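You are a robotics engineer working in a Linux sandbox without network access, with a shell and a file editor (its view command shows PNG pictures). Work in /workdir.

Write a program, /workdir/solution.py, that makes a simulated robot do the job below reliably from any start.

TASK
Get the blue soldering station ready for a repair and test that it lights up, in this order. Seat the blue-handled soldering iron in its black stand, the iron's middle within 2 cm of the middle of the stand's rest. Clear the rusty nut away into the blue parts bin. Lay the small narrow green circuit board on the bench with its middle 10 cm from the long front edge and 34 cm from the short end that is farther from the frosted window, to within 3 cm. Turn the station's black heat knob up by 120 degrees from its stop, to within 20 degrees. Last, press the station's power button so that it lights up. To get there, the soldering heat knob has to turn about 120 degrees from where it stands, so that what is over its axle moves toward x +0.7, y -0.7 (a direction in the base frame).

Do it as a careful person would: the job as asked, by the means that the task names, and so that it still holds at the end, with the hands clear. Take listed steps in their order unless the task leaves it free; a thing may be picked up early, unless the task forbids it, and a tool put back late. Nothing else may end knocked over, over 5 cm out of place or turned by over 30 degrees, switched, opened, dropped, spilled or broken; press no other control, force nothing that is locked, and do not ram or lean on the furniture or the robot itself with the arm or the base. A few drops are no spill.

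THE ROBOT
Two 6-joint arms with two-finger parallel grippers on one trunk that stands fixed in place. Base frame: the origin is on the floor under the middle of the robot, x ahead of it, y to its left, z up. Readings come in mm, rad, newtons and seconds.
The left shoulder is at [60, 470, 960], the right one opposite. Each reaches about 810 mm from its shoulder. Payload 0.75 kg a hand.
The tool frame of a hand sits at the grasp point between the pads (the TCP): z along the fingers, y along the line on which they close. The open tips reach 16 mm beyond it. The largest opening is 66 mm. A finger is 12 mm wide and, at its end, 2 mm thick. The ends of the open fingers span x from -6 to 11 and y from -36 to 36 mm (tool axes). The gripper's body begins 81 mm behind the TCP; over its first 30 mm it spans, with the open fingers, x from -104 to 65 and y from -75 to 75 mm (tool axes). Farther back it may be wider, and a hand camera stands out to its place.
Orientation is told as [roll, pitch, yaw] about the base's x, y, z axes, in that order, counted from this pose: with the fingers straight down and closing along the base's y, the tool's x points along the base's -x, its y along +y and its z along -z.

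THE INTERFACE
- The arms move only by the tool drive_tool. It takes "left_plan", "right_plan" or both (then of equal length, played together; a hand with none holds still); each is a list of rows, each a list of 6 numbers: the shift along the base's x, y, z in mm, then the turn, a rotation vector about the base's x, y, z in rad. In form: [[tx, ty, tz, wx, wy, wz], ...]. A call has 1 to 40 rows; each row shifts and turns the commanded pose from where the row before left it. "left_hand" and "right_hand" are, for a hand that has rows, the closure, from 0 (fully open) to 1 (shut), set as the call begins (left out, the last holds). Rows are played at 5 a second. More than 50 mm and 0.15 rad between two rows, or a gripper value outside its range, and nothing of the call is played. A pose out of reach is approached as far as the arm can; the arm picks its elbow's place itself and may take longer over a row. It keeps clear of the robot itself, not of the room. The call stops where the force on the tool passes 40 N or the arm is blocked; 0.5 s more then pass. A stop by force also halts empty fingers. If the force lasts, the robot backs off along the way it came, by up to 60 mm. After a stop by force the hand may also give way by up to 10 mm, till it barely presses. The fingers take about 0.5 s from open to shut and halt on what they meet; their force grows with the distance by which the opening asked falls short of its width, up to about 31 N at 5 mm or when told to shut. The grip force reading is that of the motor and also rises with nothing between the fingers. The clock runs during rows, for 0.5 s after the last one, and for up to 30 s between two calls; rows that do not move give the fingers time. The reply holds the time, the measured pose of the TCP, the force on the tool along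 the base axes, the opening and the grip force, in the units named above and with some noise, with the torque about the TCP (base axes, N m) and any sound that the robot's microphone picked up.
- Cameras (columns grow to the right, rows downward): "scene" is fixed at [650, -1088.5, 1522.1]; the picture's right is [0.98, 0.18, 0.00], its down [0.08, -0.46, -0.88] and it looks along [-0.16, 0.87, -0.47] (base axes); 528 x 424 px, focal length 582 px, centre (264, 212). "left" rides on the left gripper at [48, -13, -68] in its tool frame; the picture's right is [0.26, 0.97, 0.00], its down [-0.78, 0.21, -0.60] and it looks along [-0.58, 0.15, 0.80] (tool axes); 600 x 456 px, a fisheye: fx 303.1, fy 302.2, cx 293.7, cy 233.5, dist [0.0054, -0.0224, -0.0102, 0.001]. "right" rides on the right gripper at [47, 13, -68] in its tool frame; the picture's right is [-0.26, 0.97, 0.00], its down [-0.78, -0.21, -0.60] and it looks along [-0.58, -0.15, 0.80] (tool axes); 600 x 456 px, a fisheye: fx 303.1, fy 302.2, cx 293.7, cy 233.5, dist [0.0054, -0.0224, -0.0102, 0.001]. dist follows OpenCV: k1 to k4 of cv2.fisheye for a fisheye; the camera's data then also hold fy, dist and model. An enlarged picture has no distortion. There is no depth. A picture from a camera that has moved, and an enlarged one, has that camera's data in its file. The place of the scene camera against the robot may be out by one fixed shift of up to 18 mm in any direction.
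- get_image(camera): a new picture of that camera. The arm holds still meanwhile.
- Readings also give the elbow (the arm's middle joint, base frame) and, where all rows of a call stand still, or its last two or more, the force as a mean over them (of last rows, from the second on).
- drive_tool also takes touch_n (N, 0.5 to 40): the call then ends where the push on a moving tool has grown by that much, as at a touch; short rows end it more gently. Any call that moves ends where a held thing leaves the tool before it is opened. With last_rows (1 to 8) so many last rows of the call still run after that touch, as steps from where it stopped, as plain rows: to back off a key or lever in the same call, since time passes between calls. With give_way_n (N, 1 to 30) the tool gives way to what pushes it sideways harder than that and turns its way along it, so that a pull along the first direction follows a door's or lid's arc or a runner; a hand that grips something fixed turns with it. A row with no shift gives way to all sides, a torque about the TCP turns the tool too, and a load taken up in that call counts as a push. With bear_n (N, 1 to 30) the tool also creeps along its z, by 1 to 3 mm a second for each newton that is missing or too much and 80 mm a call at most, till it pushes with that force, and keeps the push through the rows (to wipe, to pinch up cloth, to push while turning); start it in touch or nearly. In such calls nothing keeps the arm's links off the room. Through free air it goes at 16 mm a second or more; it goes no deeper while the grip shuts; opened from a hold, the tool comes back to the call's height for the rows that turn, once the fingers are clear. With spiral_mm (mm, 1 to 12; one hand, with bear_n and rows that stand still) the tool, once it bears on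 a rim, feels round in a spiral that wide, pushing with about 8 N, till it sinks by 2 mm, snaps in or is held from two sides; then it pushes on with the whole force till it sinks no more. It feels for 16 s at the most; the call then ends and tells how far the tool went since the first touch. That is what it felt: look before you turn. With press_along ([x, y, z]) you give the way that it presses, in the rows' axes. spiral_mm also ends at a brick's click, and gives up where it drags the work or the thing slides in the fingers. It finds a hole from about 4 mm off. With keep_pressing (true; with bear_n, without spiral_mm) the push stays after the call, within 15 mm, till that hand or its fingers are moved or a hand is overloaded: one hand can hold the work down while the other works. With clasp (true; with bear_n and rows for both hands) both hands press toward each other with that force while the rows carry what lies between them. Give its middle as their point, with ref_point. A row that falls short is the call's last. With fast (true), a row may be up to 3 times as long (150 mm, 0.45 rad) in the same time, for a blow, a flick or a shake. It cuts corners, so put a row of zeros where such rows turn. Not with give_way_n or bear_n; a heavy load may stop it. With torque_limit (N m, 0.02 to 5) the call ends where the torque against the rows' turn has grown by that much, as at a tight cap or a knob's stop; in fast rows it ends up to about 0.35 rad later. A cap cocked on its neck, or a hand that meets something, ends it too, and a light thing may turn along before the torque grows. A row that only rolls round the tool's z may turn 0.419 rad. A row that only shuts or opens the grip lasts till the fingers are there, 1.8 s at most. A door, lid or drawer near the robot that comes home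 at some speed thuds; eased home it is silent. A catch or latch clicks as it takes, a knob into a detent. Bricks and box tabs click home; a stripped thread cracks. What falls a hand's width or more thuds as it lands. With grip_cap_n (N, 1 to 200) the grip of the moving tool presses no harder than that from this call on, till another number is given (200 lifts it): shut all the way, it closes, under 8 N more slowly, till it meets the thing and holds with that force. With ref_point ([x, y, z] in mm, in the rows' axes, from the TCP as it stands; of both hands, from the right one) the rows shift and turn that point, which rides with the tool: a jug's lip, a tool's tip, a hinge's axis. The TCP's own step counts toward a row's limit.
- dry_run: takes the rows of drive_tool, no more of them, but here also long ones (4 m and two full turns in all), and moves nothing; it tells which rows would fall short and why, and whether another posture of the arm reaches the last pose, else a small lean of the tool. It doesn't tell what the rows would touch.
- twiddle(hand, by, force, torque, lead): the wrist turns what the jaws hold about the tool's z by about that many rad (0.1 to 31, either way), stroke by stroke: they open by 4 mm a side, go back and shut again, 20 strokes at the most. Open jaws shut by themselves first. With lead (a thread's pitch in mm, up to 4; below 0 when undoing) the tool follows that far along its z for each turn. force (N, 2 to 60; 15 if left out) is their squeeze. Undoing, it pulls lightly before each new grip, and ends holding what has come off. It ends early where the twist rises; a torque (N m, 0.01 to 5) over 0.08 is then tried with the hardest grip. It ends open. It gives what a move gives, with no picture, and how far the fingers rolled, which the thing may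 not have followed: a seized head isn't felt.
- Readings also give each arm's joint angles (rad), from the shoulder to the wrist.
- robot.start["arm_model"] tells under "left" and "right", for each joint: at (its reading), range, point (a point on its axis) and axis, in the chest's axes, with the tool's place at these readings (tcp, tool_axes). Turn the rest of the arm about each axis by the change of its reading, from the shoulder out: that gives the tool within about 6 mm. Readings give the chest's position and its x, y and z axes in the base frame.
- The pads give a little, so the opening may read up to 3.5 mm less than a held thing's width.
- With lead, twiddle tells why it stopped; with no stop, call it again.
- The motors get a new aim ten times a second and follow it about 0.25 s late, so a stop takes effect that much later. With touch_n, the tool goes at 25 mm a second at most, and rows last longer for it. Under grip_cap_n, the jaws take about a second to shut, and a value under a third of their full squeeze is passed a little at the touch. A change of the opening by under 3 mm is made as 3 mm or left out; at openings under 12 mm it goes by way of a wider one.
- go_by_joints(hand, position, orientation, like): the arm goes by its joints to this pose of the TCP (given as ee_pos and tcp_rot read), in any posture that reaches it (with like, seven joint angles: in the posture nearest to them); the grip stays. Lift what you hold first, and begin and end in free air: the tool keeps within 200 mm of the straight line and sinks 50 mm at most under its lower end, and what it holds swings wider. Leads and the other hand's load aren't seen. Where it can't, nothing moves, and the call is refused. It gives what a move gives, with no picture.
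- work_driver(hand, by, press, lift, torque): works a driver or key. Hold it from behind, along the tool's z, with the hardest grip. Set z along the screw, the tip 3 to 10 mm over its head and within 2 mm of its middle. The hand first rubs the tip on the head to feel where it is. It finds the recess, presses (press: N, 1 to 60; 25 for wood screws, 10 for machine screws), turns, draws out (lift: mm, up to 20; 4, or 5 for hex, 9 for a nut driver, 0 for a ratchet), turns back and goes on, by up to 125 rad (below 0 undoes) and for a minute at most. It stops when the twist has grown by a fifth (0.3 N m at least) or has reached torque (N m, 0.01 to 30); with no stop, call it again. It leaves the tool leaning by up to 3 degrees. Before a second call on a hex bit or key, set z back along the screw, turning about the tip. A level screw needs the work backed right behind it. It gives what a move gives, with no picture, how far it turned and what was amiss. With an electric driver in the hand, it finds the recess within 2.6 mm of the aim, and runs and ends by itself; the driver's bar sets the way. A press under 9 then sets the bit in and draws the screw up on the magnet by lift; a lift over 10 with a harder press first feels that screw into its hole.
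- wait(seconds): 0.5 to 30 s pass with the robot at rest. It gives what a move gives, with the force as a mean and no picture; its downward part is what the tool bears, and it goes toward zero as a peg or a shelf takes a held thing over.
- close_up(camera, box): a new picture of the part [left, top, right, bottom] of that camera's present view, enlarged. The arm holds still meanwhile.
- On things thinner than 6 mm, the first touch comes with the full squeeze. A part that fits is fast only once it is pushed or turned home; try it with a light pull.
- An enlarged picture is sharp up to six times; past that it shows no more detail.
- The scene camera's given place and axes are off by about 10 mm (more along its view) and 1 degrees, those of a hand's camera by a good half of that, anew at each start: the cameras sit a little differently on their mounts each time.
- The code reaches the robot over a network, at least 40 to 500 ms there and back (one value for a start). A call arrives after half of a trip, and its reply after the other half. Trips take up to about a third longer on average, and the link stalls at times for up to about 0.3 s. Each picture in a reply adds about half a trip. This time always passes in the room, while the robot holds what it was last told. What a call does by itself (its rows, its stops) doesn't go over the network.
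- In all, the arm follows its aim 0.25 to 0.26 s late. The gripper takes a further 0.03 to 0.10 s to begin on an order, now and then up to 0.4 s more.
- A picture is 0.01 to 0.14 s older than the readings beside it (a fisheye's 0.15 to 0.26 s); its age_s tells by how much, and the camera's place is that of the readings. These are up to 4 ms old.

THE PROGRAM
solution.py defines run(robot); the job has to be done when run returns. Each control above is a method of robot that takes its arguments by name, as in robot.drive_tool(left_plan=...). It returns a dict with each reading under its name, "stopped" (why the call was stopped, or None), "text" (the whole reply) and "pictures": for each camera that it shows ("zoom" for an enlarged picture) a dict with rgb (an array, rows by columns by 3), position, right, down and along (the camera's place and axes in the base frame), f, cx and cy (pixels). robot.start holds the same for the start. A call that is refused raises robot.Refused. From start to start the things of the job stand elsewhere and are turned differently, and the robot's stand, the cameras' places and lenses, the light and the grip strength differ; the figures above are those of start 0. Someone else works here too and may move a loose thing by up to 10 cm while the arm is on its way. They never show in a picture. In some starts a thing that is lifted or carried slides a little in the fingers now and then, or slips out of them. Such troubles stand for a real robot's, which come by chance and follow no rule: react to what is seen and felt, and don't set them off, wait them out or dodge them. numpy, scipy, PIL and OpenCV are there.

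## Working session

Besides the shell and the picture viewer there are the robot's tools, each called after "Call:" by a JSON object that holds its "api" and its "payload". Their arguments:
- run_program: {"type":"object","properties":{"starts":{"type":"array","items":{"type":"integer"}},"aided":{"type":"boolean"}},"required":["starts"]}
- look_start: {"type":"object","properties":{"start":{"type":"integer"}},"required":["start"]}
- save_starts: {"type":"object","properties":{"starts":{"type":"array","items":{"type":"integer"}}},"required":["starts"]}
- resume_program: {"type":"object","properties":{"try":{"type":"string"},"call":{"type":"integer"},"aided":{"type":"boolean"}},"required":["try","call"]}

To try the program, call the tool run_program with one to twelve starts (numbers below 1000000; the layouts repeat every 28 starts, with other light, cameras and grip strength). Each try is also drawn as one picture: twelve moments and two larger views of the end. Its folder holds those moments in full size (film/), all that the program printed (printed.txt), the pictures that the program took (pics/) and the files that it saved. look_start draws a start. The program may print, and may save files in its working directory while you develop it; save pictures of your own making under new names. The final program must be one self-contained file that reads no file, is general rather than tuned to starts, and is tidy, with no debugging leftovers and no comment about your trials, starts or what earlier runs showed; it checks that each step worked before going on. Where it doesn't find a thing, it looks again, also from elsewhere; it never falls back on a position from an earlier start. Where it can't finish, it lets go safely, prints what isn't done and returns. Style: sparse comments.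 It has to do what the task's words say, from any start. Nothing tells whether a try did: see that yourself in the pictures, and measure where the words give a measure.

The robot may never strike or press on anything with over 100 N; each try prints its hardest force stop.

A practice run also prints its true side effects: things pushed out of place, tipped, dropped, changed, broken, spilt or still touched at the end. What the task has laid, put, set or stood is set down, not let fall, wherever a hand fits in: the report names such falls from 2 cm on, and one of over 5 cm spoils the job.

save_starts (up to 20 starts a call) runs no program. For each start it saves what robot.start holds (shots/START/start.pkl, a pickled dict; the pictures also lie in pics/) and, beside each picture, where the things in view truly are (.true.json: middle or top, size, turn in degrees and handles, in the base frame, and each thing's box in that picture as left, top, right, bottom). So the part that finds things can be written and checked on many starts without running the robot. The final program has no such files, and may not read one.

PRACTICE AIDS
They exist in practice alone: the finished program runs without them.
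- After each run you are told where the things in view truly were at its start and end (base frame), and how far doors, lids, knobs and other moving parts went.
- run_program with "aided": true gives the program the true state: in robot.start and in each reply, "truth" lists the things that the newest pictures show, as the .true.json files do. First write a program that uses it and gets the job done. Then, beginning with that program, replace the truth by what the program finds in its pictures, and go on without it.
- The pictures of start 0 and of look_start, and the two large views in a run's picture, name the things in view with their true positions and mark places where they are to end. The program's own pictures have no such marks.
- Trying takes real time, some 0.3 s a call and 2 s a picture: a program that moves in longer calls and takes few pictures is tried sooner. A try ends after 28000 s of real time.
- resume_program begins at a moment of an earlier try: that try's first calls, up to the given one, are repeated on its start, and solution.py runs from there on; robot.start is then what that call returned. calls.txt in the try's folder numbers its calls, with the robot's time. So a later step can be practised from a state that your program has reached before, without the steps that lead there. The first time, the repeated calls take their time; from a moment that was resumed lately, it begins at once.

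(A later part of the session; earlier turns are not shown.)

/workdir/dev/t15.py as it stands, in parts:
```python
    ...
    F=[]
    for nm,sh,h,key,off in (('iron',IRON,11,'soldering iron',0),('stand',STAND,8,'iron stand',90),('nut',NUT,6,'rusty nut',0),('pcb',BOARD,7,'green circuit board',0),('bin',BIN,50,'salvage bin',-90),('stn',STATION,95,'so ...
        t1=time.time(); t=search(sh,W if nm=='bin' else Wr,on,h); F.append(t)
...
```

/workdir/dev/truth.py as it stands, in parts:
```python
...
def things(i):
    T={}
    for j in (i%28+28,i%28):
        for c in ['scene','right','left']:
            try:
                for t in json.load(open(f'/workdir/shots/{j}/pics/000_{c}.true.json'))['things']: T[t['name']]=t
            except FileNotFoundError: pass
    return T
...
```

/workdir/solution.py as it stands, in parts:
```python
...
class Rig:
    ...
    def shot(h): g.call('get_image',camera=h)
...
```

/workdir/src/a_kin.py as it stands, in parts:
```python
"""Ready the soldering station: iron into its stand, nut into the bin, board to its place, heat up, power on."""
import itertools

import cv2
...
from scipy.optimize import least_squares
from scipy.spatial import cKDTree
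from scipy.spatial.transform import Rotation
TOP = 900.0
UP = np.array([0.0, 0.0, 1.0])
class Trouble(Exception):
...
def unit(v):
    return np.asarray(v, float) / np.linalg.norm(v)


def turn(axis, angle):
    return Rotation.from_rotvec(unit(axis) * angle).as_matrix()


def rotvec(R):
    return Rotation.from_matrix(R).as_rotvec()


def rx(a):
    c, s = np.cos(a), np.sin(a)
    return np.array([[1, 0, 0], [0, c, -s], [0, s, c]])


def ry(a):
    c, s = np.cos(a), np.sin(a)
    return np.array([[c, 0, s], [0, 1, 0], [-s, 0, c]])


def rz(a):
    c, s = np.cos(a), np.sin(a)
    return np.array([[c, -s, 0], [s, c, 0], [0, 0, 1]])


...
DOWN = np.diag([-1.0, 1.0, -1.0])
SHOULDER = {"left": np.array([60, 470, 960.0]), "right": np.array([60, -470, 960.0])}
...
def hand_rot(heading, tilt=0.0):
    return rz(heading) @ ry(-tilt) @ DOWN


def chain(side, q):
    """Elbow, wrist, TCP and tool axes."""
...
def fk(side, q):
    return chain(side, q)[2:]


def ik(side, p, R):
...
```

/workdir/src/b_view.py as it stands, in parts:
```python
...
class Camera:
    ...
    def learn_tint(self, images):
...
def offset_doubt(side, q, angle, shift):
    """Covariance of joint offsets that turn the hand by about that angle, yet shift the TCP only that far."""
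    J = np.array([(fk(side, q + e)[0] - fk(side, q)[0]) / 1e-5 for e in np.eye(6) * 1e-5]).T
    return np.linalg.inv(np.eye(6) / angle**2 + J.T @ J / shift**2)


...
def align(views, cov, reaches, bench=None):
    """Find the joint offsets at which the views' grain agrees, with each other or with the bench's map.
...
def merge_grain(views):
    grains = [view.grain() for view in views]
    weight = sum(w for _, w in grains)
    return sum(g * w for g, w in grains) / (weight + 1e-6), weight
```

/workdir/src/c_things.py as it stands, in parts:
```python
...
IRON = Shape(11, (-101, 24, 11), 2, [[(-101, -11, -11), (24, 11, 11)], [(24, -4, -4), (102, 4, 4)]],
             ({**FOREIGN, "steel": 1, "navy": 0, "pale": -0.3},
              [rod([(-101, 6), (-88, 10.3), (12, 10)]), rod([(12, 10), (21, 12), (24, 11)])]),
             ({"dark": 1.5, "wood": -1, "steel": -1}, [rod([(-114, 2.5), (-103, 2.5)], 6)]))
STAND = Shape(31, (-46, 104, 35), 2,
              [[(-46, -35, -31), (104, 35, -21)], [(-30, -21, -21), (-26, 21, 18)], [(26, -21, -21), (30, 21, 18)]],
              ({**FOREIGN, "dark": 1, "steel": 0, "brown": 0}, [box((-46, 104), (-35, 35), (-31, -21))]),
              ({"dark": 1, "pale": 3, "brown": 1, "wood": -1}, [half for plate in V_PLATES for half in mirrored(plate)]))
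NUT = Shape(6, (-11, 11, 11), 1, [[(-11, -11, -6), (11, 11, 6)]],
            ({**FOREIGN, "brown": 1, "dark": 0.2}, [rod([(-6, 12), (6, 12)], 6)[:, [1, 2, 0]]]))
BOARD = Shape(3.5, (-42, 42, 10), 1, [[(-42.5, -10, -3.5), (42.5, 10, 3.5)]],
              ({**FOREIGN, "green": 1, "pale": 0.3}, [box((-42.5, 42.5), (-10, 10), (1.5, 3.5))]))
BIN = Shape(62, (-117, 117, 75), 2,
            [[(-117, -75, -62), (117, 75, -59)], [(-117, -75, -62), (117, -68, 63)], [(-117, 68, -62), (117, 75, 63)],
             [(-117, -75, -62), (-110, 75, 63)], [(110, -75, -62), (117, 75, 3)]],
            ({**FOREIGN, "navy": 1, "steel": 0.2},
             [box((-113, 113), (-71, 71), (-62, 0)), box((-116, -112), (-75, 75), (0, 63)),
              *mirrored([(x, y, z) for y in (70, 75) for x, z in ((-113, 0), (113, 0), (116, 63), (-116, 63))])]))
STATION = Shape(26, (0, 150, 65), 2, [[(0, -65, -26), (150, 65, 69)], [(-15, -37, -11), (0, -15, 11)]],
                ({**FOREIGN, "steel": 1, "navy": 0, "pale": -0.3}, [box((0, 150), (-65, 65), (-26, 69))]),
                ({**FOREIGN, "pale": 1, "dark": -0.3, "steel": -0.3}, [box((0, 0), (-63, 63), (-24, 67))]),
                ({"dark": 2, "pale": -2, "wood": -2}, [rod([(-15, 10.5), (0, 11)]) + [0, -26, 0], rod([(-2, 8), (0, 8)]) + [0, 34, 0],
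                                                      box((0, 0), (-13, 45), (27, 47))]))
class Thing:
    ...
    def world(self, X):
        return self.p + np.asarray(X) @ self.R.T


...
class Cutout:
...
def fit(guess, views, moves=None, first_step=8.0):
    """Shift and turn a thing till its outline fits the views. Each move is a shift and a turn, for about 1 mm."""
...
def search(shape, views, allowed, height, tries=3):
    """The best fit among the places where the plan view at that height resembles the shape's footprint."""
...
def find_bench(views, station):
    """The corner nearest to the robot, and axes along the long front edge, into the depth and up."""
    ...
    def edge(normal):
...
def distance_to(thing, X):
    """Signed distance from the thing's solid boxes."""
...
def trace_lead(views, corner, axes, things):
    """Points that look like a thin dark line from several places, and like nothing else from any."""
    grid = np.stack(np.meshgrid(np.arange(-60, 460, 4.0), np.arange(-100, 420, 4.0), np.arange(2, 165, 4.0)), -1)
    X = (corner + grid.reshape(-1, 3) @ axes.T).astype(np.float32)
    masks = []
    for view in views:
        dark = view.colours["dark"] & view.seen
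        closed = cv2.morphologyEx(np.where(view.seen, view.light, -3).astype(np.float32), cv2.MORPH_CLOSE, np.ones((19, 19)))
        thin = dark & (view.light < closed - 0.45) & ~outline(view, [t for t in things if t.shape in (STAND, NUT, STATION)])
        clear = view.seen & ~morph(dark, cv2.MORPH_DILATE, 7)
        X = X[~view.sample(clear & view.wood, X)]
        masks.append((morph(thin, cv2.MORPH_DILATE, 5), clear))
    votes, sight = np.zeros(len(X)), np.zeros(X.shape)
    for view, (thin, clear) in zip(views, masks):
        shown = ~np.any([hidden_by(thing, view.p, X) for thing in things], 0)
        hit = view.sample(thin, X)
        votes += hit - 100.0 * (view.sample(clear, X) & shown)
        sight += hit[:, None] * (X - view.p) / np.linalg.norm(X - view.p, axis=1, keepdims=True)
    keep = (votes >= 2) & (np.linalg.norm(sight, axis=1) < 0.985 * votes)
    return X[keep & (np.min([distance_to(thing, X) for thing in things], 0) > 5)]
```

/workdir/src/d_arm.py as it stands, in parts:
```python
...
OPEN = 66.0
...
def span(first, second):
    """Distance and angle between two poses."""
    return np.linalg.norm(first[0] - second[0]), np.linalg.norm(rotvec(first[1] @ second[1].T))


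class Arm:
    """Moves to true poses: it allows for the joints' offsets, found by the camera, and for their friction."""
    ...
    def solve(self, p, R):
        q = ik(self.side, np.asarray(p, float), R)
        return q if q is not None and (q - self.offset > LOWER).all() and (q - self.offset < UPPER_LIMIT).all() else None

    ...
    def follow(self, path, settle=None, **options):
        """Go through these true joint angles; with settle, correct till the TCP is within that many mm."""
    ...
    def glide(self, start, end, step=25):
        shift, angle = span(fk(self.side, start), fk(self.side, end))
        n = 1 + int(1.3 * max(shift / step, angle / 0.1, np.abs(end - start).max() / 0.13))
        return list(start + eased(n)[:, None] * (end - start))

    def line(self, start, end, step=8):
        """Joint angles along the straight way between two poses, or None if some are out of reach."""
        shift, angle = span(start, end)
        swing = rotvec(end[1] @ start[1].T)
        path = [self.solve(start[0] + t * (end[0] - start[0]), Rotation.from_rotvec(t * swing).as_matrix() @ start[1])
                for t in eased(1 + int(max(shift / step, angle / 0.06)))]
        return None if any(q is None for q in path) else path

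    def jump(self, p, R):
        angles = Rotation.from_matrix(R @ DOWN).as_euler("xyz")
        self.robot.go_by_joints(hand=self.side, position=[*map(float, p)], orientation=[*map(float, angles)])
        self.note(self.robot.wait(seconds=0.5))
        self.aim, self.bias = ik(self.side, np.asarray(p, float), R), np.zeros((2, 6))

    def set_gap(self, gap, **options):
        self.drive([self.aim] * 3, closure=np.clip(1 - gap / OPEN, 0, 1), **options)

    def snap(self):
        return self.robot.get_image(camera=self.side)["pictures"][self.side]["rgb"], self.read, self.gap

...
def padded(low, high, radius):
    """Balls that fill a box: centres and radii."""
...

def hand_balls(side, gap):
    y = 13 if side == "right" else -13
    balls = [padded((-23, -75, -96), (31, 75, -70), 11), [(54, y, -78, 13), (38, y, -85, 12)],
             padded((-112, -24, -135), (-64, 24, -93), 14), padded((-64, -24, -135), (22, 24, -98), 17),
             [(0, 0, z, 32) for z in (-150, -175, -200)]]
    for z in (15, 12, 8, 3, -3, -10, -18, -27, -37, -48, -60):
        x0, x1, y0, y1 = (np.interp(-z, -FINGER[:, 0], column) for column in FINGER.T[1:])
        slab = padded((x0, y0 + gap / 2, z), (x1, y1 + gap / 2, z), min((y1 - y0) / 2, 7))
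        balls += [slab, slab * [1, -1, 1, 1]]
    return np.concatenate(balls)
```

View /workdir/dev/a.png

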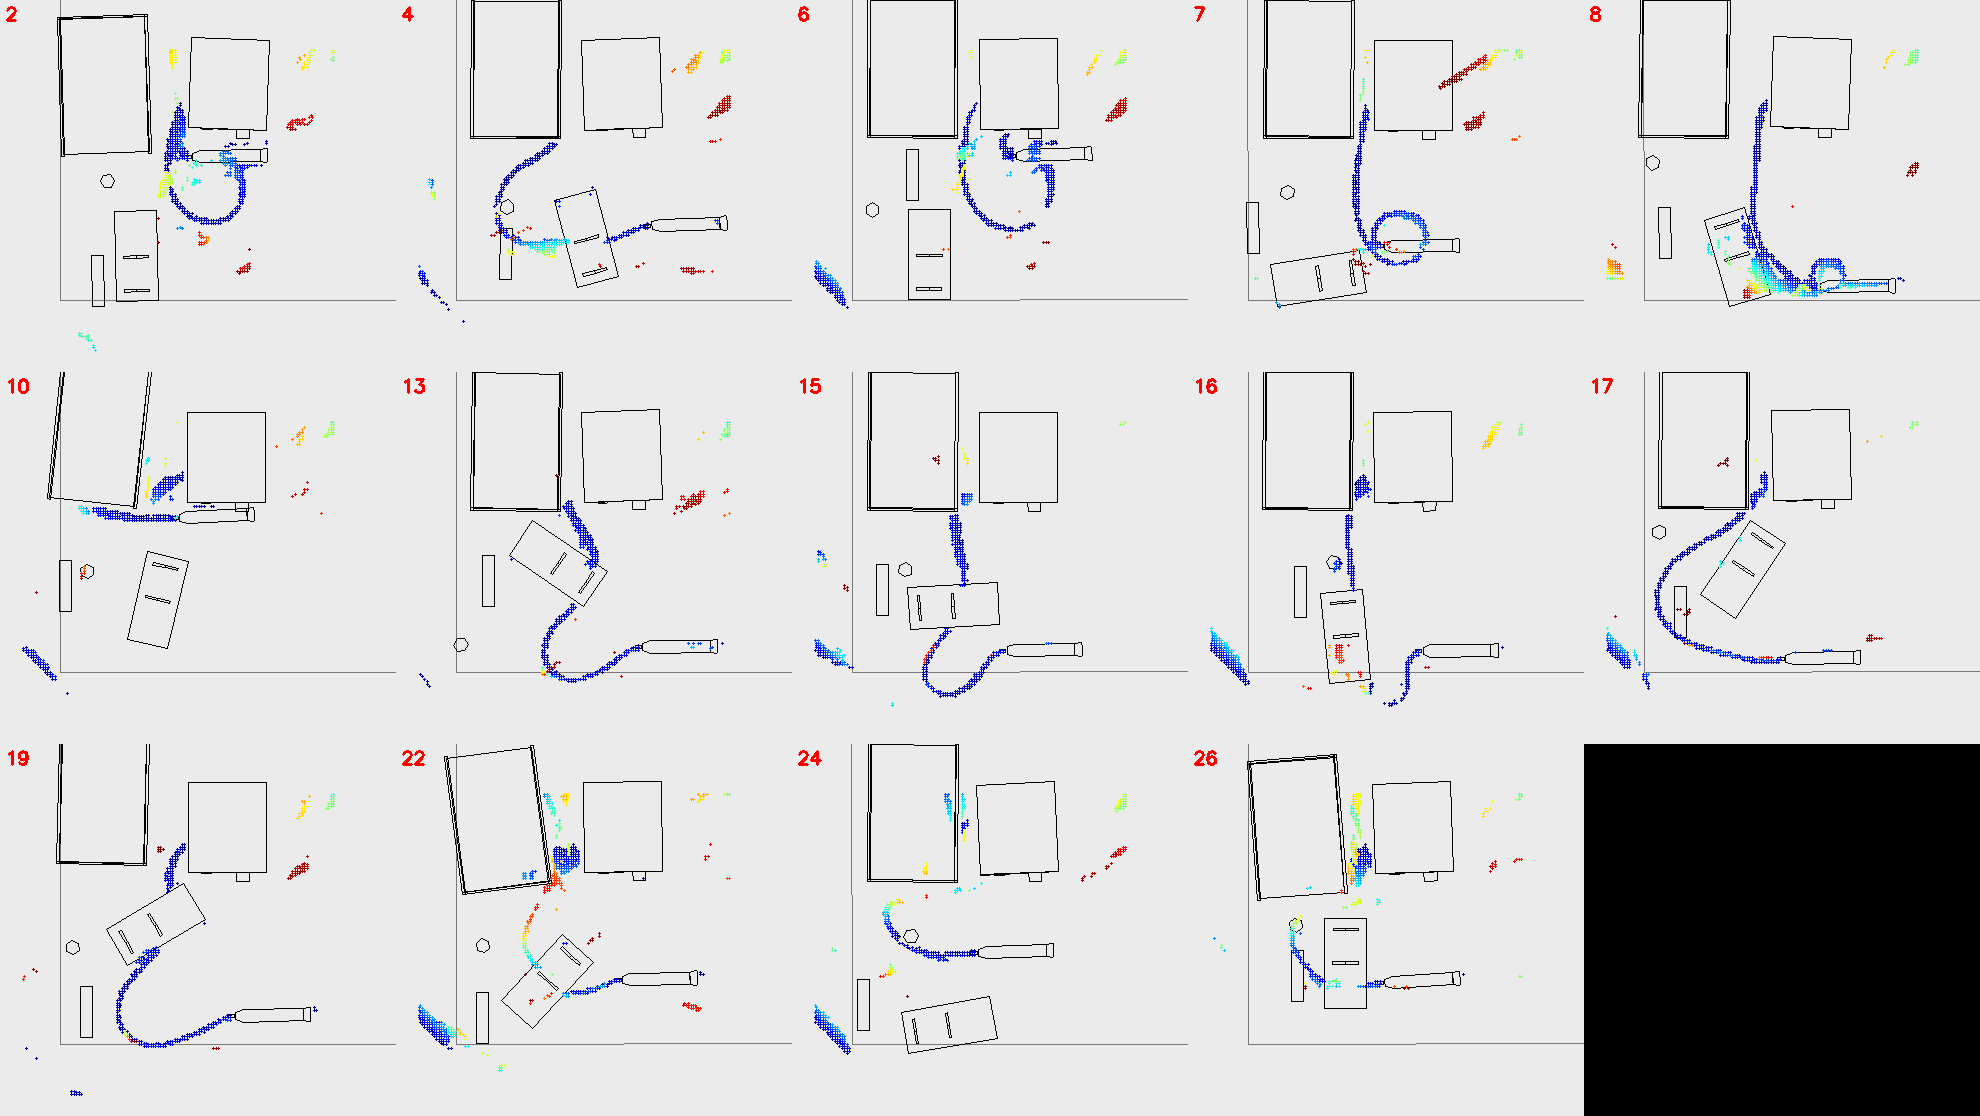

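```bash
cd /workdir; python3 - <<'EOF'
s=open('/workdir/src/c_things.py').read()
s=s.replace("""    return X[keep & (np.min([distance_to(thing, X) for thing in things], 0) > 5)]
""","""    X = X[keep & (np.min([distance_to(thing, X) for thing in things], 0) > 5)]
    if not len(X):
        return X
    _, label = connected_components(cKDTree(X).sparse_distance_matrix(cKDTree(X), 11), directed=False)
    long = [k for k in np.unique(label) if np.linalg.norm(np.ptp(X[label == k], axis=0)) > 45]
    return X[np.isin(label, long)]
""").replace("np.arange(-60, 460, 4.0)","np.arange(-40, 420, 4.0)")
open('/workdir/src/c_things.py','w').write(s)
s=open('/workdir/src/a_kin.py').read()
s=s.replace("import itertools\n","import functools\nimport itertools\n").replace("from scipy.spatial import cKDTree","from scipy.sparse.csgraph import connected_components\nfrom scipy.spatial import cKDTree")
open('/workdir/src/a_kin.py','w').write(s)
s=open('/workdir/src/d_arm.py').read()
s=s.replace("def hand_balls(","@functools.lru_cache(maxsize=None)\ndef hand_balls(")
open('/workdir/src/d_arm.py','w').write(s)
EOF
cat > src/e_cell.py <<'EOF'


# ---------------------------------------------------------------- the workplace

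NAMES = {IRON: "iron", STAND: "stand", NUT: "nut", BOARD: "circuit board", BIN: "bin", STATION: "station"}
# The height at which a thing is sought in the plan view, and the least quality of a fit that counts.
SOUGHT = {IRON: (11, 0.4), STAND: (8, 0.6), NUT: (6, 0.35), BOARD: (7, 0.5), BIN: (50, 0.55), STATION: (95, 0.5)}


class Way:
    """A pose of the hand, the opening for it, and the offset from which it is approached in a straight line."""

    def __init__(self, cost, p, R, gap, back):
        self.cost, self.p, self.R, self.gap, self.back = cost, p, R, gap, back

    def at(self, share):
        return self.p + share * self.back, self.R


class Workplace:
    """What is known of the bench, and how the arms get about on it."""

    def __init__(self, robot):
        self.robot = robot
        self.left, self.right = Arm(robot, "left"), Arm(robot, "right")
        self.things, self.views, self.lead = {}, [], None
        self.corner = self.axes = self.grain = None

    def spot(self, along, deep, high=0.0):
        return self.corner + self.axes @ [along, deep, high]

    def heading(self, degrees):
        """A direction counted from the bench's front edge."""
        return np.arctan2(self.axes[1, 0], self.axes[0, 0]) + np.radians(degrees)

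    def vantage(self, arm, point, heading, distance=0.0):
        """The most upright hand that is at the point, or that far short of it."""
        point = np.asarray(point, float)
        for retreat, tilt in itertools.product((0, 30, 60, 100, 150), np.radians(np.arange(0, 46, 3))):
            outward = unit((point - SHOULDER[arm.side]) * [1, 1, 0])
            R = turn(np.cross(outward, UP), tilt) @ hand_rot(heading)
            q = arm.solve(point - distance * R[:, 2] - retreat * outward, R)
            if q is not None and q[2] > 0.5 and q[4] < 2.1:
                return q
        raise Trouble("a place to look from is out of reach")

    def survey(self):
        arm = self.right
        arm.jump(np.array([350, -200, 1170.0]), hand_rot(np.pi / 4))
        shots = [arm.snap()]
        for swing in (0, -0.3, 0.3):
            if swing:
                arm.follow(arm.glide(arm.q, shots[0][1] + [0, 0, 0, 0, 0, 2 * swing]))
                shots.append(arm.snap())
            arm.camera.learn_tint([shot[0] for shot in shots])
            station = search(STATION, [arm.view(shot) for shot in shots], lambda X: True, SOUGHT[STATION][0])
            if station and station.quality > SOUGHT[STATION][1]:
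                break
        else:
            raise Trouble("the station is not in sight")
        facing = np.arctan2(station.R[1, 0], station.R[0, 0])
        for out, aside, high, swing in ((260, -60, 195, 0), (160, 30, 180, 0), (270, 150, 190, 0), (200, 235, 180, 0.25)):
            point = station.world([-out, aside, high - STATION.height])
            arm.follow(arm.glide(arm.q, self.vantage(arm, point, facing + swing)))
            shots.append(arm.snap())
        self.calibrate(arm, shots)
        self.views = [arm.view(shot) for shot in shots]
        n = len(shots)
        shared = np.kron(np.ones((n, n)), offset_doubt(arm.side, arm.read, 0.05, 3))
        doubt, agreed = align(self.views, shared + np.eye(6 * n) * 0.004**2, (25, 8, 4))
        if agreed < 0.4:
            raise Trouble("the pictures of the bench do not agree")
        arm.offset, arm.doubt, arm.checked_at = self.views[-1].offset, np.eye(6) * 0.003**2, arm.read
        self.grain = merge_grain(self.views)
        self.things[STATION] = fit(station, self.views)
        bench = find_bench(self.views, self.things[STATION])
        if bench is None:
            raise Trouble("the bench's edges are not in sight")
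        self.corner, self.axes = bench
        for shape in (BIN, STAND, IRON, NUT, BOARD):
            self.find(shape, self.views)
        self.trace()

    def calibrate(self, arm, shots):
        images = [shot[0] for shot in shots]
        arm.camera.learn_tint(images)
        if not arm.camera.calibrate(images, np.mean([shot[2] for shot in shots])):
            raise Trouble(f"the {arm.side} camera does not see its fingers clearly")

    def locate(self, arm, view):
        moved = np.linalg.norm(view.q - arm.checked_at)
        doubt = arm.doubt + offset_doubt(arm.side, view.q, 0.003 + 0.012 * moved, 0.7 + 2.5 * moved)
        known = np.trace(arm.doubt) < 0.04**2
        for reaches in [(10, 4)] * int(known) + [(45, 12, 4)]:
            view.place(arm.offset)
            new_doubt, agreed = align([view], doubt, reaches, self.grain)
            if agreed > 0.4:
                arm.offset, arm.doubt, arm.checked_at = view.offset, new_doubt, view.q
                return True
        view.place(arm.offset)
        return False

    def look(self, arm):
        view = arm.view(arm.snap())
        self.locate(arm, view)
        self.views.append(view)
        return view

    def find(self, shape, views):
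        """Update a thing that stands on the bench from these views; whether it was seen."""
        height, least = SOUGHT[shape]
        station = self.things[STATION]

        def allowed(X):
            at = (X - self.corner) @ self.axes
            inside = (at[..., 0] > -10) & (at[..., 0] < 600) & (at[..., 1] > -10) & (at[..., 1] < 560)
            behind = (X - station.p) @ station.R
            return inside & ((behind[..., 0] < 5) | (np.abs(behind[..., 1]) > 90))

        old = self.things.get(shape)
        thing = fit(old, views) if old else None
        if not thing or thing.quality < least + 0.15 or thing.seen < 0.5 or np.linalg.norm(thing.p - old.p) > 8:
            other = search(shape, views, allowed, height)
            thing = max((t for t in (thing, other) if t), key=lambda t: t.score, default=None)
        if thing and thing.quality > least and thing.seen > 0.5:
            self.things[shape] = thing
            return True
        return False

    def hunt(self, arm, shape):
        """Look for a thing from more and more places."""
        views, facing = [], self.heading(90 if arm is self.right else 0)
        places = [self.things[shape].p] if shape in self.things else []
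        places += [self.spot(*place) for place in ((100, 60), (100, 190), (300, 50), (280, 190), (450, 120))[:5 if arm is self.right else 2]]
        for place, swing in zip(places, itertools.cycle((0.3, -0.3))):
            self.travel(arm, self.vantage(arm, [*place[:2], TOP + 180], facing + swing))
            views.append(self.look(arm))
            if self.find(shape, views[-2:]):
                return
        raise Trouble(f"the {NAMES[shape]} is not in sight")

    def trace(self):
        points = trace_lead(self.views[-7:], self.corner, self.axes, list(self.things.values()))
        self.lead = cKDTree(points) if len(points) else None

    def balls(self, arm, path, gap):
        balls = hand_balls(arm.side, round(gap))
        if arm.load is not None:
            held = np.concatenate([padded(low, high, min(high - low) / 2) for low, high in arm.load.shape.solids])
            balls = np.concatenate([balls, np.c_[arm.load.world(held[:, :3]), held[:, 3]]])
        links = [chain(arm.side, q) for q in path]
        X = np.array([np.concatenate([p + balls[:, :3] @ R.T, np.linspace(wrist, elbow, 7)]) for elbow, wrist, p, R in links])
        return X, np.r_[balls[:, 3], [35] * 7], len(hand_balls(arm.side, round(gap)))

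    def clearance(self, arm, path, gap, skip=(), rests_on=()):
        """For each pose, the least distance to solid things, and that to the lead."""
        X, radius, own = self.balls(arm, path, gap)
        height = X[..., 2] - radius - TOP
        bulky = radius > 7.5
        bulky[own:-7] = False
        solid = height[:, bulky].min(1)
        far_end = np.maximum(490 - (X - self.corner) @ self.axes[:, 0] - radius, height - 50)
        solid = np.minimum(solid, far_end[:, bulky].min(1))
        for shape, thing in self.things.items():
            if shape not in skip and (arm.load is None or shape is not arm.load.shape):
                distance = distance_to(thing, X) - radius
                solid = np.minimum(solid, (distance[:, :own] if shape in rests_on else distance).min(1))
        lead = np.full(len(X), 30.0)
        if self.lead is not None:
            lead = np.minimum(lead, (self.lead.query(X[:, :own], distance_upper_bound=65)[0] - radius[:own]).min(1))
        return solid, lead

    def best_way(self, arm, ways, **contacts):
        """The cheapest of the ways, counting in the arm's strain and what the hand would come near."""
        ranked, best = [], None
        for way in ways:
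            q = arm.solve(way.p, way.R)
            if q is not None:
                way.cost += 25 * max(0, 0.55 - q[2]) + 20 * max(0, q[4] - 2.05) + 10 * max(0, 0.5 - q[4])
                ranked.append(way)
        for way in sorted(ranked, key=lambda way: way.cost):
            if best and way.cost >= best.cost:
                break
            path = [arm.solve(*way.at(share)) for share in (1, 0.7, 0.45, 0.2, 0)]
            if all(q is not None for q in path):
                solid, lead = self.clearance(arm, path, way.gap, **contacts)
                way.room = solid.min()
                way.cost += max(0, 14 - way.room) ** 2 / 10 + 40 * (way.room < 0) + min(15, max(0, 9 - lead.min()))
                best = way if not best or way.cost < best.cost else best
        return best

    def travel(self, arm, goal, settle=None):
        """Go to these joint angles, swinging up from the shoulder no higher than the way requires."""

        def raised(q, level):
            for _ in range(3):
                X, radius, _ = self.balls(arm, [q], arm.gap)
                lack = TOP + level - (X[0, :, 2] - radius).min()
                q = q - [0, max(lack, 0) / np.hypot(*(X[0, 0] - SHOULDER[arm.side])[:2]), 0, 0, 0, 0]
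            return q

        for _ in range(3):
            start, routes = arm.q, []
            for level in (12, 35, 60, 85, 110, 140, 170, 200):
                middle = [raised(q, level) for q in [start] + arm.glide(start, goal)]
                path = arm.glide(start, middle[0], 15) + middle + arm.glide(middle[-1], goal, 15)
                solid, lead = self.clearance(arm, path, arm.gap)
                lack = max(0, min(16, solid[0] - 1, solid[-1] - 1) - solid.min()) * 3
                lack += max(0, min(12, lead[0] - 1, lead[-1] - 1) - lead.min())
                routes.append((lack + level / 100, path))
                if lack == 0:
                    break
            stopped = arm.follow(min(routes, key=lambda route: route[0])[1], settle)
            if not stopped:
                return
        raise Trouble(f"the {arm.side} arm is held up: {stopped}")

    def straight(self, arm, *poses, step=8, **options):
        path, start = [], arm.pose
        for pose in poses:
            path += arm.line(start, pose, step) or arm.glide(path[-1] if path else arm.q, ik(arm.side, *pose), step)
            start = pose
        return arm.follow(path, **options)
EOF
cat > src/f_job.py <<'EOF'


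# ---------------------------------------------------------------- the job

SEAT = 13.5


def lean(R):
    return (np.degrees(np.arccos(-R[2, 2])) / 15) ** 2


def grip_ways(point, R, gaps, reach, floor):
    """Ways to straddle a point: with the tips past it by a depth in reach, and by floor or more over the bench."""
    for extra, gap in gaps:
        drop = max(-(R[2] @ [x, y, 0]) for x in (-5, 5) for y in (-gap / 2 - 1, gap / 2 + 1))
        depth = min(reach[1], (point[2] - TOP - floor - drop) / -R[2, 2])
        if depth >= reach[0]:
            yield Way(extra + lean(R) + (reach[1] - depth) / 2, point - R @ [4.5, 0, 16 - depth], R, gap, -45 * R[:, 2])


class Job(Workplace):
    def pick(self, arm, shape, plan, widths):
        """Take a thing, looking at it afresh from just above. Afterwards arm.load is its pose in the hand."""
        if shape not in self.things:
            self.hunt(arm, shape)
        for _ in range(7):
            planned = self.things[shape]
            way = plan(planned)
            if way is None:
                raise Trouble(f"the {NAMES[shape]} cannot be reached")
            if abs(arm.gap - way.gap) > 3:
                arm.set_gap(way.gap)
            self.travel(arm, arm.solve(*way.at(1)), settle=4)
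            if not self.find(shape, [self.look(arm)]):
                self.hunt(arm, shape)
                continue
            thing = self.things[shape]
            shift, angle = span((thing.p, thing.R), (planned.p, planned.R))
            if shift > 10 or angle * shape.radius > 12:
                continue
            way.p = thing.world((way.p - planned.p) @ planned.R)
            self.straight(arm, way.at(0.4), settle=2.5)
            self.straight(arm, way.at(0), step=5, settle=2.5)
            p, R = arm.pose
            arm.set_gap(0)
            if widths[0] < arm.gap < widths[1]:
                across = (thing.p - p) @ R[:, 1]
                arm.load = Thing(shape, (thing.p - p) @ R - [0, across, 0], R.T @ thing.R)
                return way
            arm.set_gap(way.gap)
            self.straight(arm, way.at(1))
            if not self.find(shape, [self.look(arm)]):
                self.hunt(arm, shape)
        raise Trouble(f"the {NAMES[shape]} could not be gripped")

    def seat_way(self, arm, load):
        """How to lower an iron that lies so in the hand onto the stand's rest."""
        stand, ways = self.things[STAND], []
        for flip, roll in itertools.product((0, np.pi), np.radians(np.arange(-60, 61, 10))):
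            lying = stand.R @ rz(flip)
            R = lying @ rx(roll) @ load.R.T
            cost = 6 * (1 - lying[:, 0] @ unit(self.axes @ [1, -0.3, 0])) + lean(R)
            if -R[2, 2] > 0.7:
                ways.append(Way(cost, stand.p + 9 * lying[:, 0] + SEAT * UP - R @ load.p, R, 40, 40 * UP))
        held, arm.load = arm.load, load
        way = self.best_way(arm, ways, rests_on=(STAND,))
        arm.load = held
        return way

    def iron_way(self, iron):
        arm, ways = self.right, []
        for flip, pitch, along in itertools.product((0, np.pi), np.radians(np.arange(-36, 37, 12)), (-12, -1, -23)):
            rel = ry(pitch) @ rz(flip) @ DOWN
            seat = self.seat_way(arm, Thing(IRON, [4.5, 0, 8] - along * rel[0], rel.T))
            for roll in np.radians(np.arange(-40, 41, 5)) if seat else ():
                for way in grip_ways(iron.world([along, 0, 0]), iron.R @ rx(roll) @ rel, ((0, 50), (1, 42), (2.5, 35)), (2, 8), 0.5):
                    way.cost += seat.cost + abs(along + 12) / 10
                    ways.append(way)
        return self.best_way(arm, ways, skip=(IRON,))

    def seat_iron(self):
        arm = self.right
        if STAND not in self.things:
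            self.hunt(arm, STAND)
        self.pick(arm, IRON, self.iron_way, (15, 26))
        self.lead, self.views = None, []
        way = self.seat_way(arm, arm.load)
        self.travel(arm, arm.solve(*way.at(1)), settle=4)
        self.find(STAND, [self.look(arm)])
        way = self.seat_way(arm, arm.load)
        self.straight(arm, way.at(0.5), settle=2.5)
        self.straight(arm, way.at(-0.05), step=4)
        self.look(arm)
        arm.set_gap(40)
        p, R = arm.pose
        self.things[IRON] = Thing(IRON, p + R @ arm.load.p, R @ arm.load.R)
        arm.load = None
        self.straight(arm, (p - 45 * R[:, 2], R))
        self.look(arm)
        arm.set_gap(OPEN)
        self.views = []
        for place in ((220, 40), (60, 100)):
            self.travel(arm, self.vantage(arm, self.spot(*place, 180), self.heading(90)))
            self.look(arm)


def run(robot):
    job = Job(robot)
    job.survey()
    job.seat_iron()
EOF
cat > dev/wrap.py <<'EOF'


# ===== practice wrapper (not part of the final program)
import pickle as _pk, time as _time, traceback as _tb
np.set_printoptions(precision=1, suppress=True, linewidth=200)
class _Proxy:
    def __init__(s, robot): s.r=robot; s.start=robot.start; s.Refused=robot.Refused; s.log=[('start',{},s.strip(robot.start))]
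    def strip(s,o):
        o=dict(o); o['pictures']={k:{a:b for a,b in p.items() if a!='rgb'} for k,p in o.get('pictures',{}).items()}; return o
    def __getattr__(s,name):
        def call(**k):
            try: o=getattr(s.r,name)(**k)
            except s.Refused as e:
                s.log.append((name,k,{'refused':str(e)})); print('REFUSED',name,e); raise
            s.log.append((name,k,s.strip(o)))
            if o.get('stopped'): print(len(s.log)-1,'STOP',o['stopped'][:110],[o.get(h+'_force') for h in ('left','right')])
            return o
        return call
_P=[None]
def _n(): return len(_P[0].log)-1
def _hook(cls,name,after,before=lambda *a,**k:None):
    f=getattr(cls,name)
    def g(*a,**k):
        b=before(*a,**k); r=f(*a,**k); after(r,b,*a,**k); return r
    setattr(cls,name,g)
_hook(Workplace,'locate',lambda r,b,s,arm,view:print(_n(),'locate',arm.side,r,'jump',arm.pose[0]-b[0],np.degrees(rotvec(arm.pose[1]@b[1].T))),lambda s,arm,view:arm.pose)
def _f(r,b,s,shape,views):
    t=s.things.get(shape)
    print(_n(),'find',NAMES[shape],r,*(((t.p-s.corner)@s.axes,'yaw %.0f q %.2f seen %.2f'%(np.degrees(np.arctan2(t.R[1,0],t.R[0,0]))+45,t.quality,t.seen),'moved',None if b is None else (t.p-b.p)@s.axes) if t else ()))
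_hook(Workplace,'find',_f,lambda s,shape,views:s.things.get(shape))
def _fo(r,b,s,path,settle=None,**k):
    print(_n(),'  move',s.side,len(path),'calls',_n()-b,'at',s.pose[0].round(),'err',s.pose[0]-fk(s.side,path[-1])[0],'F',np.round(_P[0].log[-1][2].get(s.side+'_force',0)),'gap %.1f'%s.gap,r or '')
_hook(Arm,'follow',_fo,lambda *a,**k:_n())
_hook(Arm,'set_gap',lambda r,b,s,gap,**k:print(_n(),'  gap',gap,'->',s.gap,s.squeeze))
def _st(r,b,s,arm,*poses,**k): pass
def _way(name):
    def a(w,b,s,*x,**k):
        if w and not _depth: print(_n(),name,'cost %.1f room %.1f gap %d'%(w.cost,w.room,w.gap),'z',w.R[:,2]@s.axes*10,'x',w.R[:,0]@s.axes*10)
    f=getattr(Job,name)
    def g(s,*x,**k):
        _depth.append(1)
        try: w=f(s,*x,**k)
        finally: _depth.pop()
        a(w,None,s); return w
    setattr(Job,name,g)
_depth=[]
for _name in [n for n in vars(Job) if n.endswith('_way')]: _way(_name)
_run=run
def run(robot):
    p=_P[0]=_Proxy(robot); t=_time.time()
    try: _run(p)
    except Exception: print(_tb.format_exc())
    print('calls',len(p.log),'real',round(_time.time()-t),'cpu',round(_time.process_time()))
    _pk.dump(p.log,open('log.pkl','wb'))
EOF
cat > dev/build.sh <<'EOF'
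#!/bin/bash
# build.sh [final]: the practice build sends its chatter to trace.txt
cd /workdir
if [ "$1" = final ]; then cat src/*.py > solution.py; else
{ cat src/*.py; sed 's/\bprint(/_say(/g' dev/wrap.py; cat <<'PY'
def _say(*a):
    with open('trace.txt','a') as f: print(*a,file=f)
PY
} > solution.py; fi
python3 -c "exec(open('solution.py').read())"
EOF
chmod +x dev/build.sh; dev/build.sh
```

```text
(no output)
```

Call:
{"api": "run_program", "payload": {"starts": [0,4]}}

```text
start 0: the program ran to its end; ended at 67 s after 33 calls; force stops 1, the hardest at 40 N; side effects: none; picture: runs/010_start0/film.png
truly, at the start (base frame, mm): soldering iron middle [568.0, -285.0, 911.0], turned -44.0 degrees; iron stand top [514.0, -97.0, 931.0], turned -107.0 degrees; rusty nut middle [449.0, -9.0, 906.0], turned 21.0 degrees; salvage bin middle [628.0, 146.0, 962.0], turned 123.0 degrees; green circuit board middle [405.0, -1.0, 903.0], turned 45.0 degrees; soldering heat knob middle [706.0, -109.0, 926.0], turned to 0.0 degrees (shut 0.0, open 240.0); soldering station power button middle [668.0, -62.0, 926.0], slid to -0.0 (shut 0.0, open 2.0); soldering iron lead middle [527.0, -86.0, 910.0]; soldering iron stand middle [542.0, -105.0, 924.0], turned -107.0 degrees
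truly, at the end (base frame, mm): soldering iron middle [538.0, -104.0, 939.0], turned -17.0 degrees; iron stand top [514.0, -97.0, 931.0], turned -107.0 degrees; rusty nut middle [449.0, -9.0, 906.0], turned 21.0 degrees; salvage bin middle [628.0, 146.0, 962.0], turned 123.0 degrees; green circuit board middle [405.0, -1.0, 903.0], turned 44.0 degrees; soldering heat knob middle [706.0, -109.0, 926.0], turned to 0.0 degrees (shut 0.0, open 240.0); soldering station power button middle [668.0, -62.0, 926.0], slid to -0.0 (shut 0.0, open 2.0); soldering iron lead middle [509.0, -56.0, 913.0]; soldering iron stand middle [542.0, -105.0, 924.0], turned -107.0 degrees; soldering station middle [746.0, -32.0, 947.0], turned -45.0 degrees
truly, parts that move: soldering heat knob turns from 0 (shut) to 240 (open) degrees: 0 at the start, 0 to 0 on the way, 0 at the end; soldering station power button slides from 0 (shut) to 2 (open) mm: -0 at the start, -0 to -0 on the way, -0 at the end; left test bench drawer slides from 0 (shut) to 415 (open) mm: 0 at the start, 0 to 0 on the way, 0 at the end

start 4: the program ran to its end; ended at 70 s after 34 calls; force stops 0; side effects: none; picture: runs/010_start4/film.png
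truly, at the start (base frame, mm): soldering iron middle [620.0, -302.0, 911.0], turned -44.0 degrees; iron stand top [436.0, -192.0, 931.0], turned -31.0 degrees; rusty nut middle [396.0, -40.0, 906.0], turned -173.0 degrees; salvage bin middle [566.0, 113.0, 962.0], turned 135.0 degrees; green circuit board middle [339.0, -93.0, 903.0], turned 45.0 degrees; soldering heat knob middle [635.0, -109.0, 926.0], turned to 0.0 degrees (shut 0.0, open 240.0); soldering station power button middle [597.0, -62.0, 926.0], slid to -0.0 (shut 0.0, open 2.0); soldering iron stand middle [452.0, -166.0, 924.0], turned -31.0 degrees; soldering iron lead middle [459.0, -88.0, 917.0]
truly, at the end (base frame, mm): soldering iron middle [426.0, -206.0, 944.0], turned -123.0 degrees; iron stand top [437.0, -192.0, 931.0], turned -31.0 degrees; rusty nut middle [403.0, -51.0, 906.0], turned -164.0 degrees; salvage bin middle [566.0, 113.0, 962.0], turned 135.0 degrees; green circuit board middle [351.0, -111.0, 903.0], turned 11.0 degrees; soldering heat knob middle [635.0, -109.0, 926.0], turned to 0.0 degrees (shut 0.0, open 240.0); soldering station power button middle [597.0, -62.0, 926.0], slid to -0.0 (shut 0.0, open 2.0); soldering iron lead middle [457.0, -85.0, 913.0]; soldering iron stand middle [452.0, -166.0, 924.0], turned -31.0 degrees; soldering station middle [675.0, -32.0, 947.0], turned -45.0 degrees
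truly, parts that move: soldering heat knob turns from 0 (shut) to 240 (open) degrees: 0 at the start, 0 to 0 on the way, 0 at the end; soldering station power button slides from 0 (shut) to 2 (open) mm: -0 at the start, -0 to -0 on the way, -0 at the end
```

```bash
cd /workdir; cat runs/010_start0/trace.txt; tail -22 runs/010_start4/trace.txt; ls runs/010_start0/pics/*.png runs/010_start0/film
```

```text
4   move right 13 calls 1 at [ 555. -303. 1097.] err [-0.3  1.4  2.4] F [-6. -2.  0.] gap 65.9 
6   move right 7 calls 1 at [ 565. -172. 1076.] err [-1.4 -1.8 -4.2] F [-20. -12.  -8.] gap 65.9 
8   move right 9 calls 1 at [ 406. -159. 1090.] err [1.7 0.2 0.3] F [18. 18. 10.] gap 65.9 
10   move right 6 calls 1 at [ 393.  -49. 1080.] err [-3.   0.7 -0.1] F [-18. -23. -12.] gap 65.9 
11 find bin True [ 70.6 401.6  62. ] yaw 78 q 0.93 seen 1.00 moved None
11 find stand True [157.4 146.6  31. ] yaw 28 q 0.89 seen 1.00 moved None
11 find iron True [327.4  51.   11. ] yaw 1 q 0.63 seen 1.00 moved None
11 find nut True [ 51.6 162.2   6. ] yaw 93 q 0.62 seen 1.00 moved None
11 find circuit board True [ 15.1 137.8   3.5] yaw 89 q 0.87 seen 1.00 moved None
11 iron_way cost 2.2 room 62.0 gap 50 z [  0.   0. -10.] x [-10.   -0.1   0. ]
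12   gap 50 -> 50.0 0.1
14   move right 27 calls 2 at [ 555. -278.  967.] err [-2.  -0.3  2.8] F [ -1.  -1. -10.] gap 50.0 
15 locate right True jump [-0.  -0.6  1.8] [-0.4 -0.1 -0.1]
15 find iron True [320.4  51.9  11. ] yaw -2 q 0.77 seen 0.58 moved [-7.   0.9  0. ]
17   move right 5 calls 2 at [ 553. -272.  936.] err [-0.1  0.4 -1.1] F [5. 0. 3.] gap 50.0 
19   move right 4 calls 2 at [ 554. -272.  920.] err [0.5 0.2 0.7] F [0. 1. 5.] gap 50.0 
20   gap 0 -> 16.7 31.0
20 seat_way cost 2.2 room 15.5 gap 40 z [-0.9  1.6 -9.8] x [-8.6 -5.2 -0.1]
21   move right 23 calls 1 at [511. -98. 992.] err [ 0.3 -0.7 -1.3] F [-25. -19. -10.] gap 16.7 
22 locate right True jump [ 0.4 -0.4 -0.8] [-0.2 -0.1 -0.1]
22 find stand False [157.4 146.6  31. ] yaw 28 q 0.89 seen 1.00 moved [0. 0. 0.]
22 seat_way cost 2.2 room 15.5 gap 40 z [-0.9  1.6 -9.8] x [-8.6 -5.2 -0.1]
23 STOP stopped in row 5 (right hand): the force on the tool passed its limit at 40 N (the readings are from after the [[0.2, 0.5, -0.7], [6.9, 4.6, 2.5]]
23   move right 3 calls 1 at [510. -98. 968.] err [-0.5 -0.8 -4.5] F [7. 5. 2.] gap 16.7 stopped in row 5 (right hand): the force on the tool passed its limit at 40 N (the readings are from after the stop); the commanded pose is now the measured one
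24   move right 5 calls 1 at [513. -97. 964.] err [ 2.3  0.6 13.2] F [30. 23.  5.] gap 16.7 
25 locate right True jump [ 0.2 -0.2  0.4] [ 0.1 -0.1 -0.1]
26   gap 40 -> 39.7 0.1
27   move right 6 calls 1 at [ 511. -104. 1027.] err [ 1.3  1.1 15.7] F [-11.  -8.  -4.] gap 39.7 
28 locate right True jump [-0.2  0.3 -0.3] [-0.   0.   0.2]
29   gap 66.0 -> 65.9 0.1
30   move right 17 calls 1 at [ 479. -213. 1095.] err [ 0.6  1.5 14.9] F [10.  7.  1.] gap 65.9 
31 locate right True jump [-0.5  2.1  0.6] [0.8 0.2 0.3]
32   move right 12 calls 1 at [ 410.  -57. 1094.] err [ 1.8  2.7 13.7] F [6. 6. 7.] gap 65.9 
33 locate right True jump [ 0.7 -0.7 -1.7] [-0.4 -0.1 -0. ]
calls 34 real 96 cpu 10
14 locate right True jump [ 1.4 -1.2  1. ] [ 0.1 -0.   0.1]
14 find iron True [419.9 128.8  11. ] yaw -0 q 0.79 seen 0.62 moved [-5.5  0.3  0. ]
17   move right 4 calls 3 at [ 609. -291.  938.] err [-0.7  0.8  0.8] F [21.  5. -1.] gap 50.0 
18   move right 4 calls 1 at [ 611. -290.  919.] err [0.5 0.6 0.3] F [-10.  -2.  -3.] gap 50.0 
19   gap 0 -> 16.9 33.0
19 seat_way cost 3.0 room 14.5 gap 40 z [ -0.8  -0.2 -10. ] x [-2.9  9.6  0.1]
20   move right 22 calls 1 at [ 440. -198.  995.] err [ 1.5 -1.5  2.5] F [21. 12.  2.] gap 16.9 
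21 locate right True jump [-3.1 -2.6 -1.4] [ 0.5  0.2 -0.1]
21 find stand False [222.9  76.7  31. ] yaw 105 q 0.87 seen 1.00 moved [0. 0. 0.]
21 seat_way cost 3.0 room 14.5 gap 40 z [ -0.8  -0.2 -10. ] x [-2.9  9.6  0.1]
23   move right 3 calls 2 at [ 440. -196.  972.] err [ 1.   0.5 -0.4] F [-18. -11.  -6.] gap 16.9 
24   move right 6 calls 1 at [ 439. -195.  953.] err [-0.3  1.4  2.4] F [3. 3. 8.] gap 16.9 
25 locate right True jump [ 0.1 -0.  -0.1] [ 0.   0.1 -0.1]
26   gap 40 -> 40.0 0.1
27   move right 6 calls 1 at [ 442. -197. 1000.] err [0.2 1.  4.5] F [ -1.  -0. -10.] gap 40.0 
28 locate right True jump [-0.2 -0.1 -0.1] [-0.  0.  0.]
29   gap 66.0 -> 65.9 0.0
31   move right 40 calls 2 at [ 411. -219. 1085.] err [-0.2  0.6  5. ] F [ 4.  4. -6.] gap 65.9 
32 locate right True jump [0.3 2.3 0.5] [-0.4 -0.6 -0. ]
33   move right 12 calls 1 at [ 338.  -64. 1081.] err [-1.1  1.3  1.1] F [-16. -26. -14.] gap 65.9 
34 locate right True jump [-0.1 -0.6 -0.7] [-0.2  0.1  0.1]
calls 35 real 108 cpu 11
runs/010_start0/pics/000_left.png
runs/010_start0/pics/000_right.png
runs/010_start0/pics/000_scene.png
runs/010_start0/pics/003_right.png
runs/010_start0/pics/006_right.png
runs/010_start0/pics/008_right.png
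runs/010_start0/pics/011_right.png
runs/010_start0/pics/013_right.png
runs/010_start0/pics/019_right.png
runs/010_start0/pics/029_right.png
runs/010_start0/pics/032_right.png
runs/010_start0/pics/036_right.png
runs/010_start0/pics/040_right.png
runs/010_start0/pics/042_right.png

runs/010_start0/film:
00_0s.png
01_7s.png
02_13s.png
03_25s.png
04_31s.png
05_36s.png
06_36s.png
07_41s.png
08_47s.png
09_54s.png
10_63s.png
11_67s.png
```

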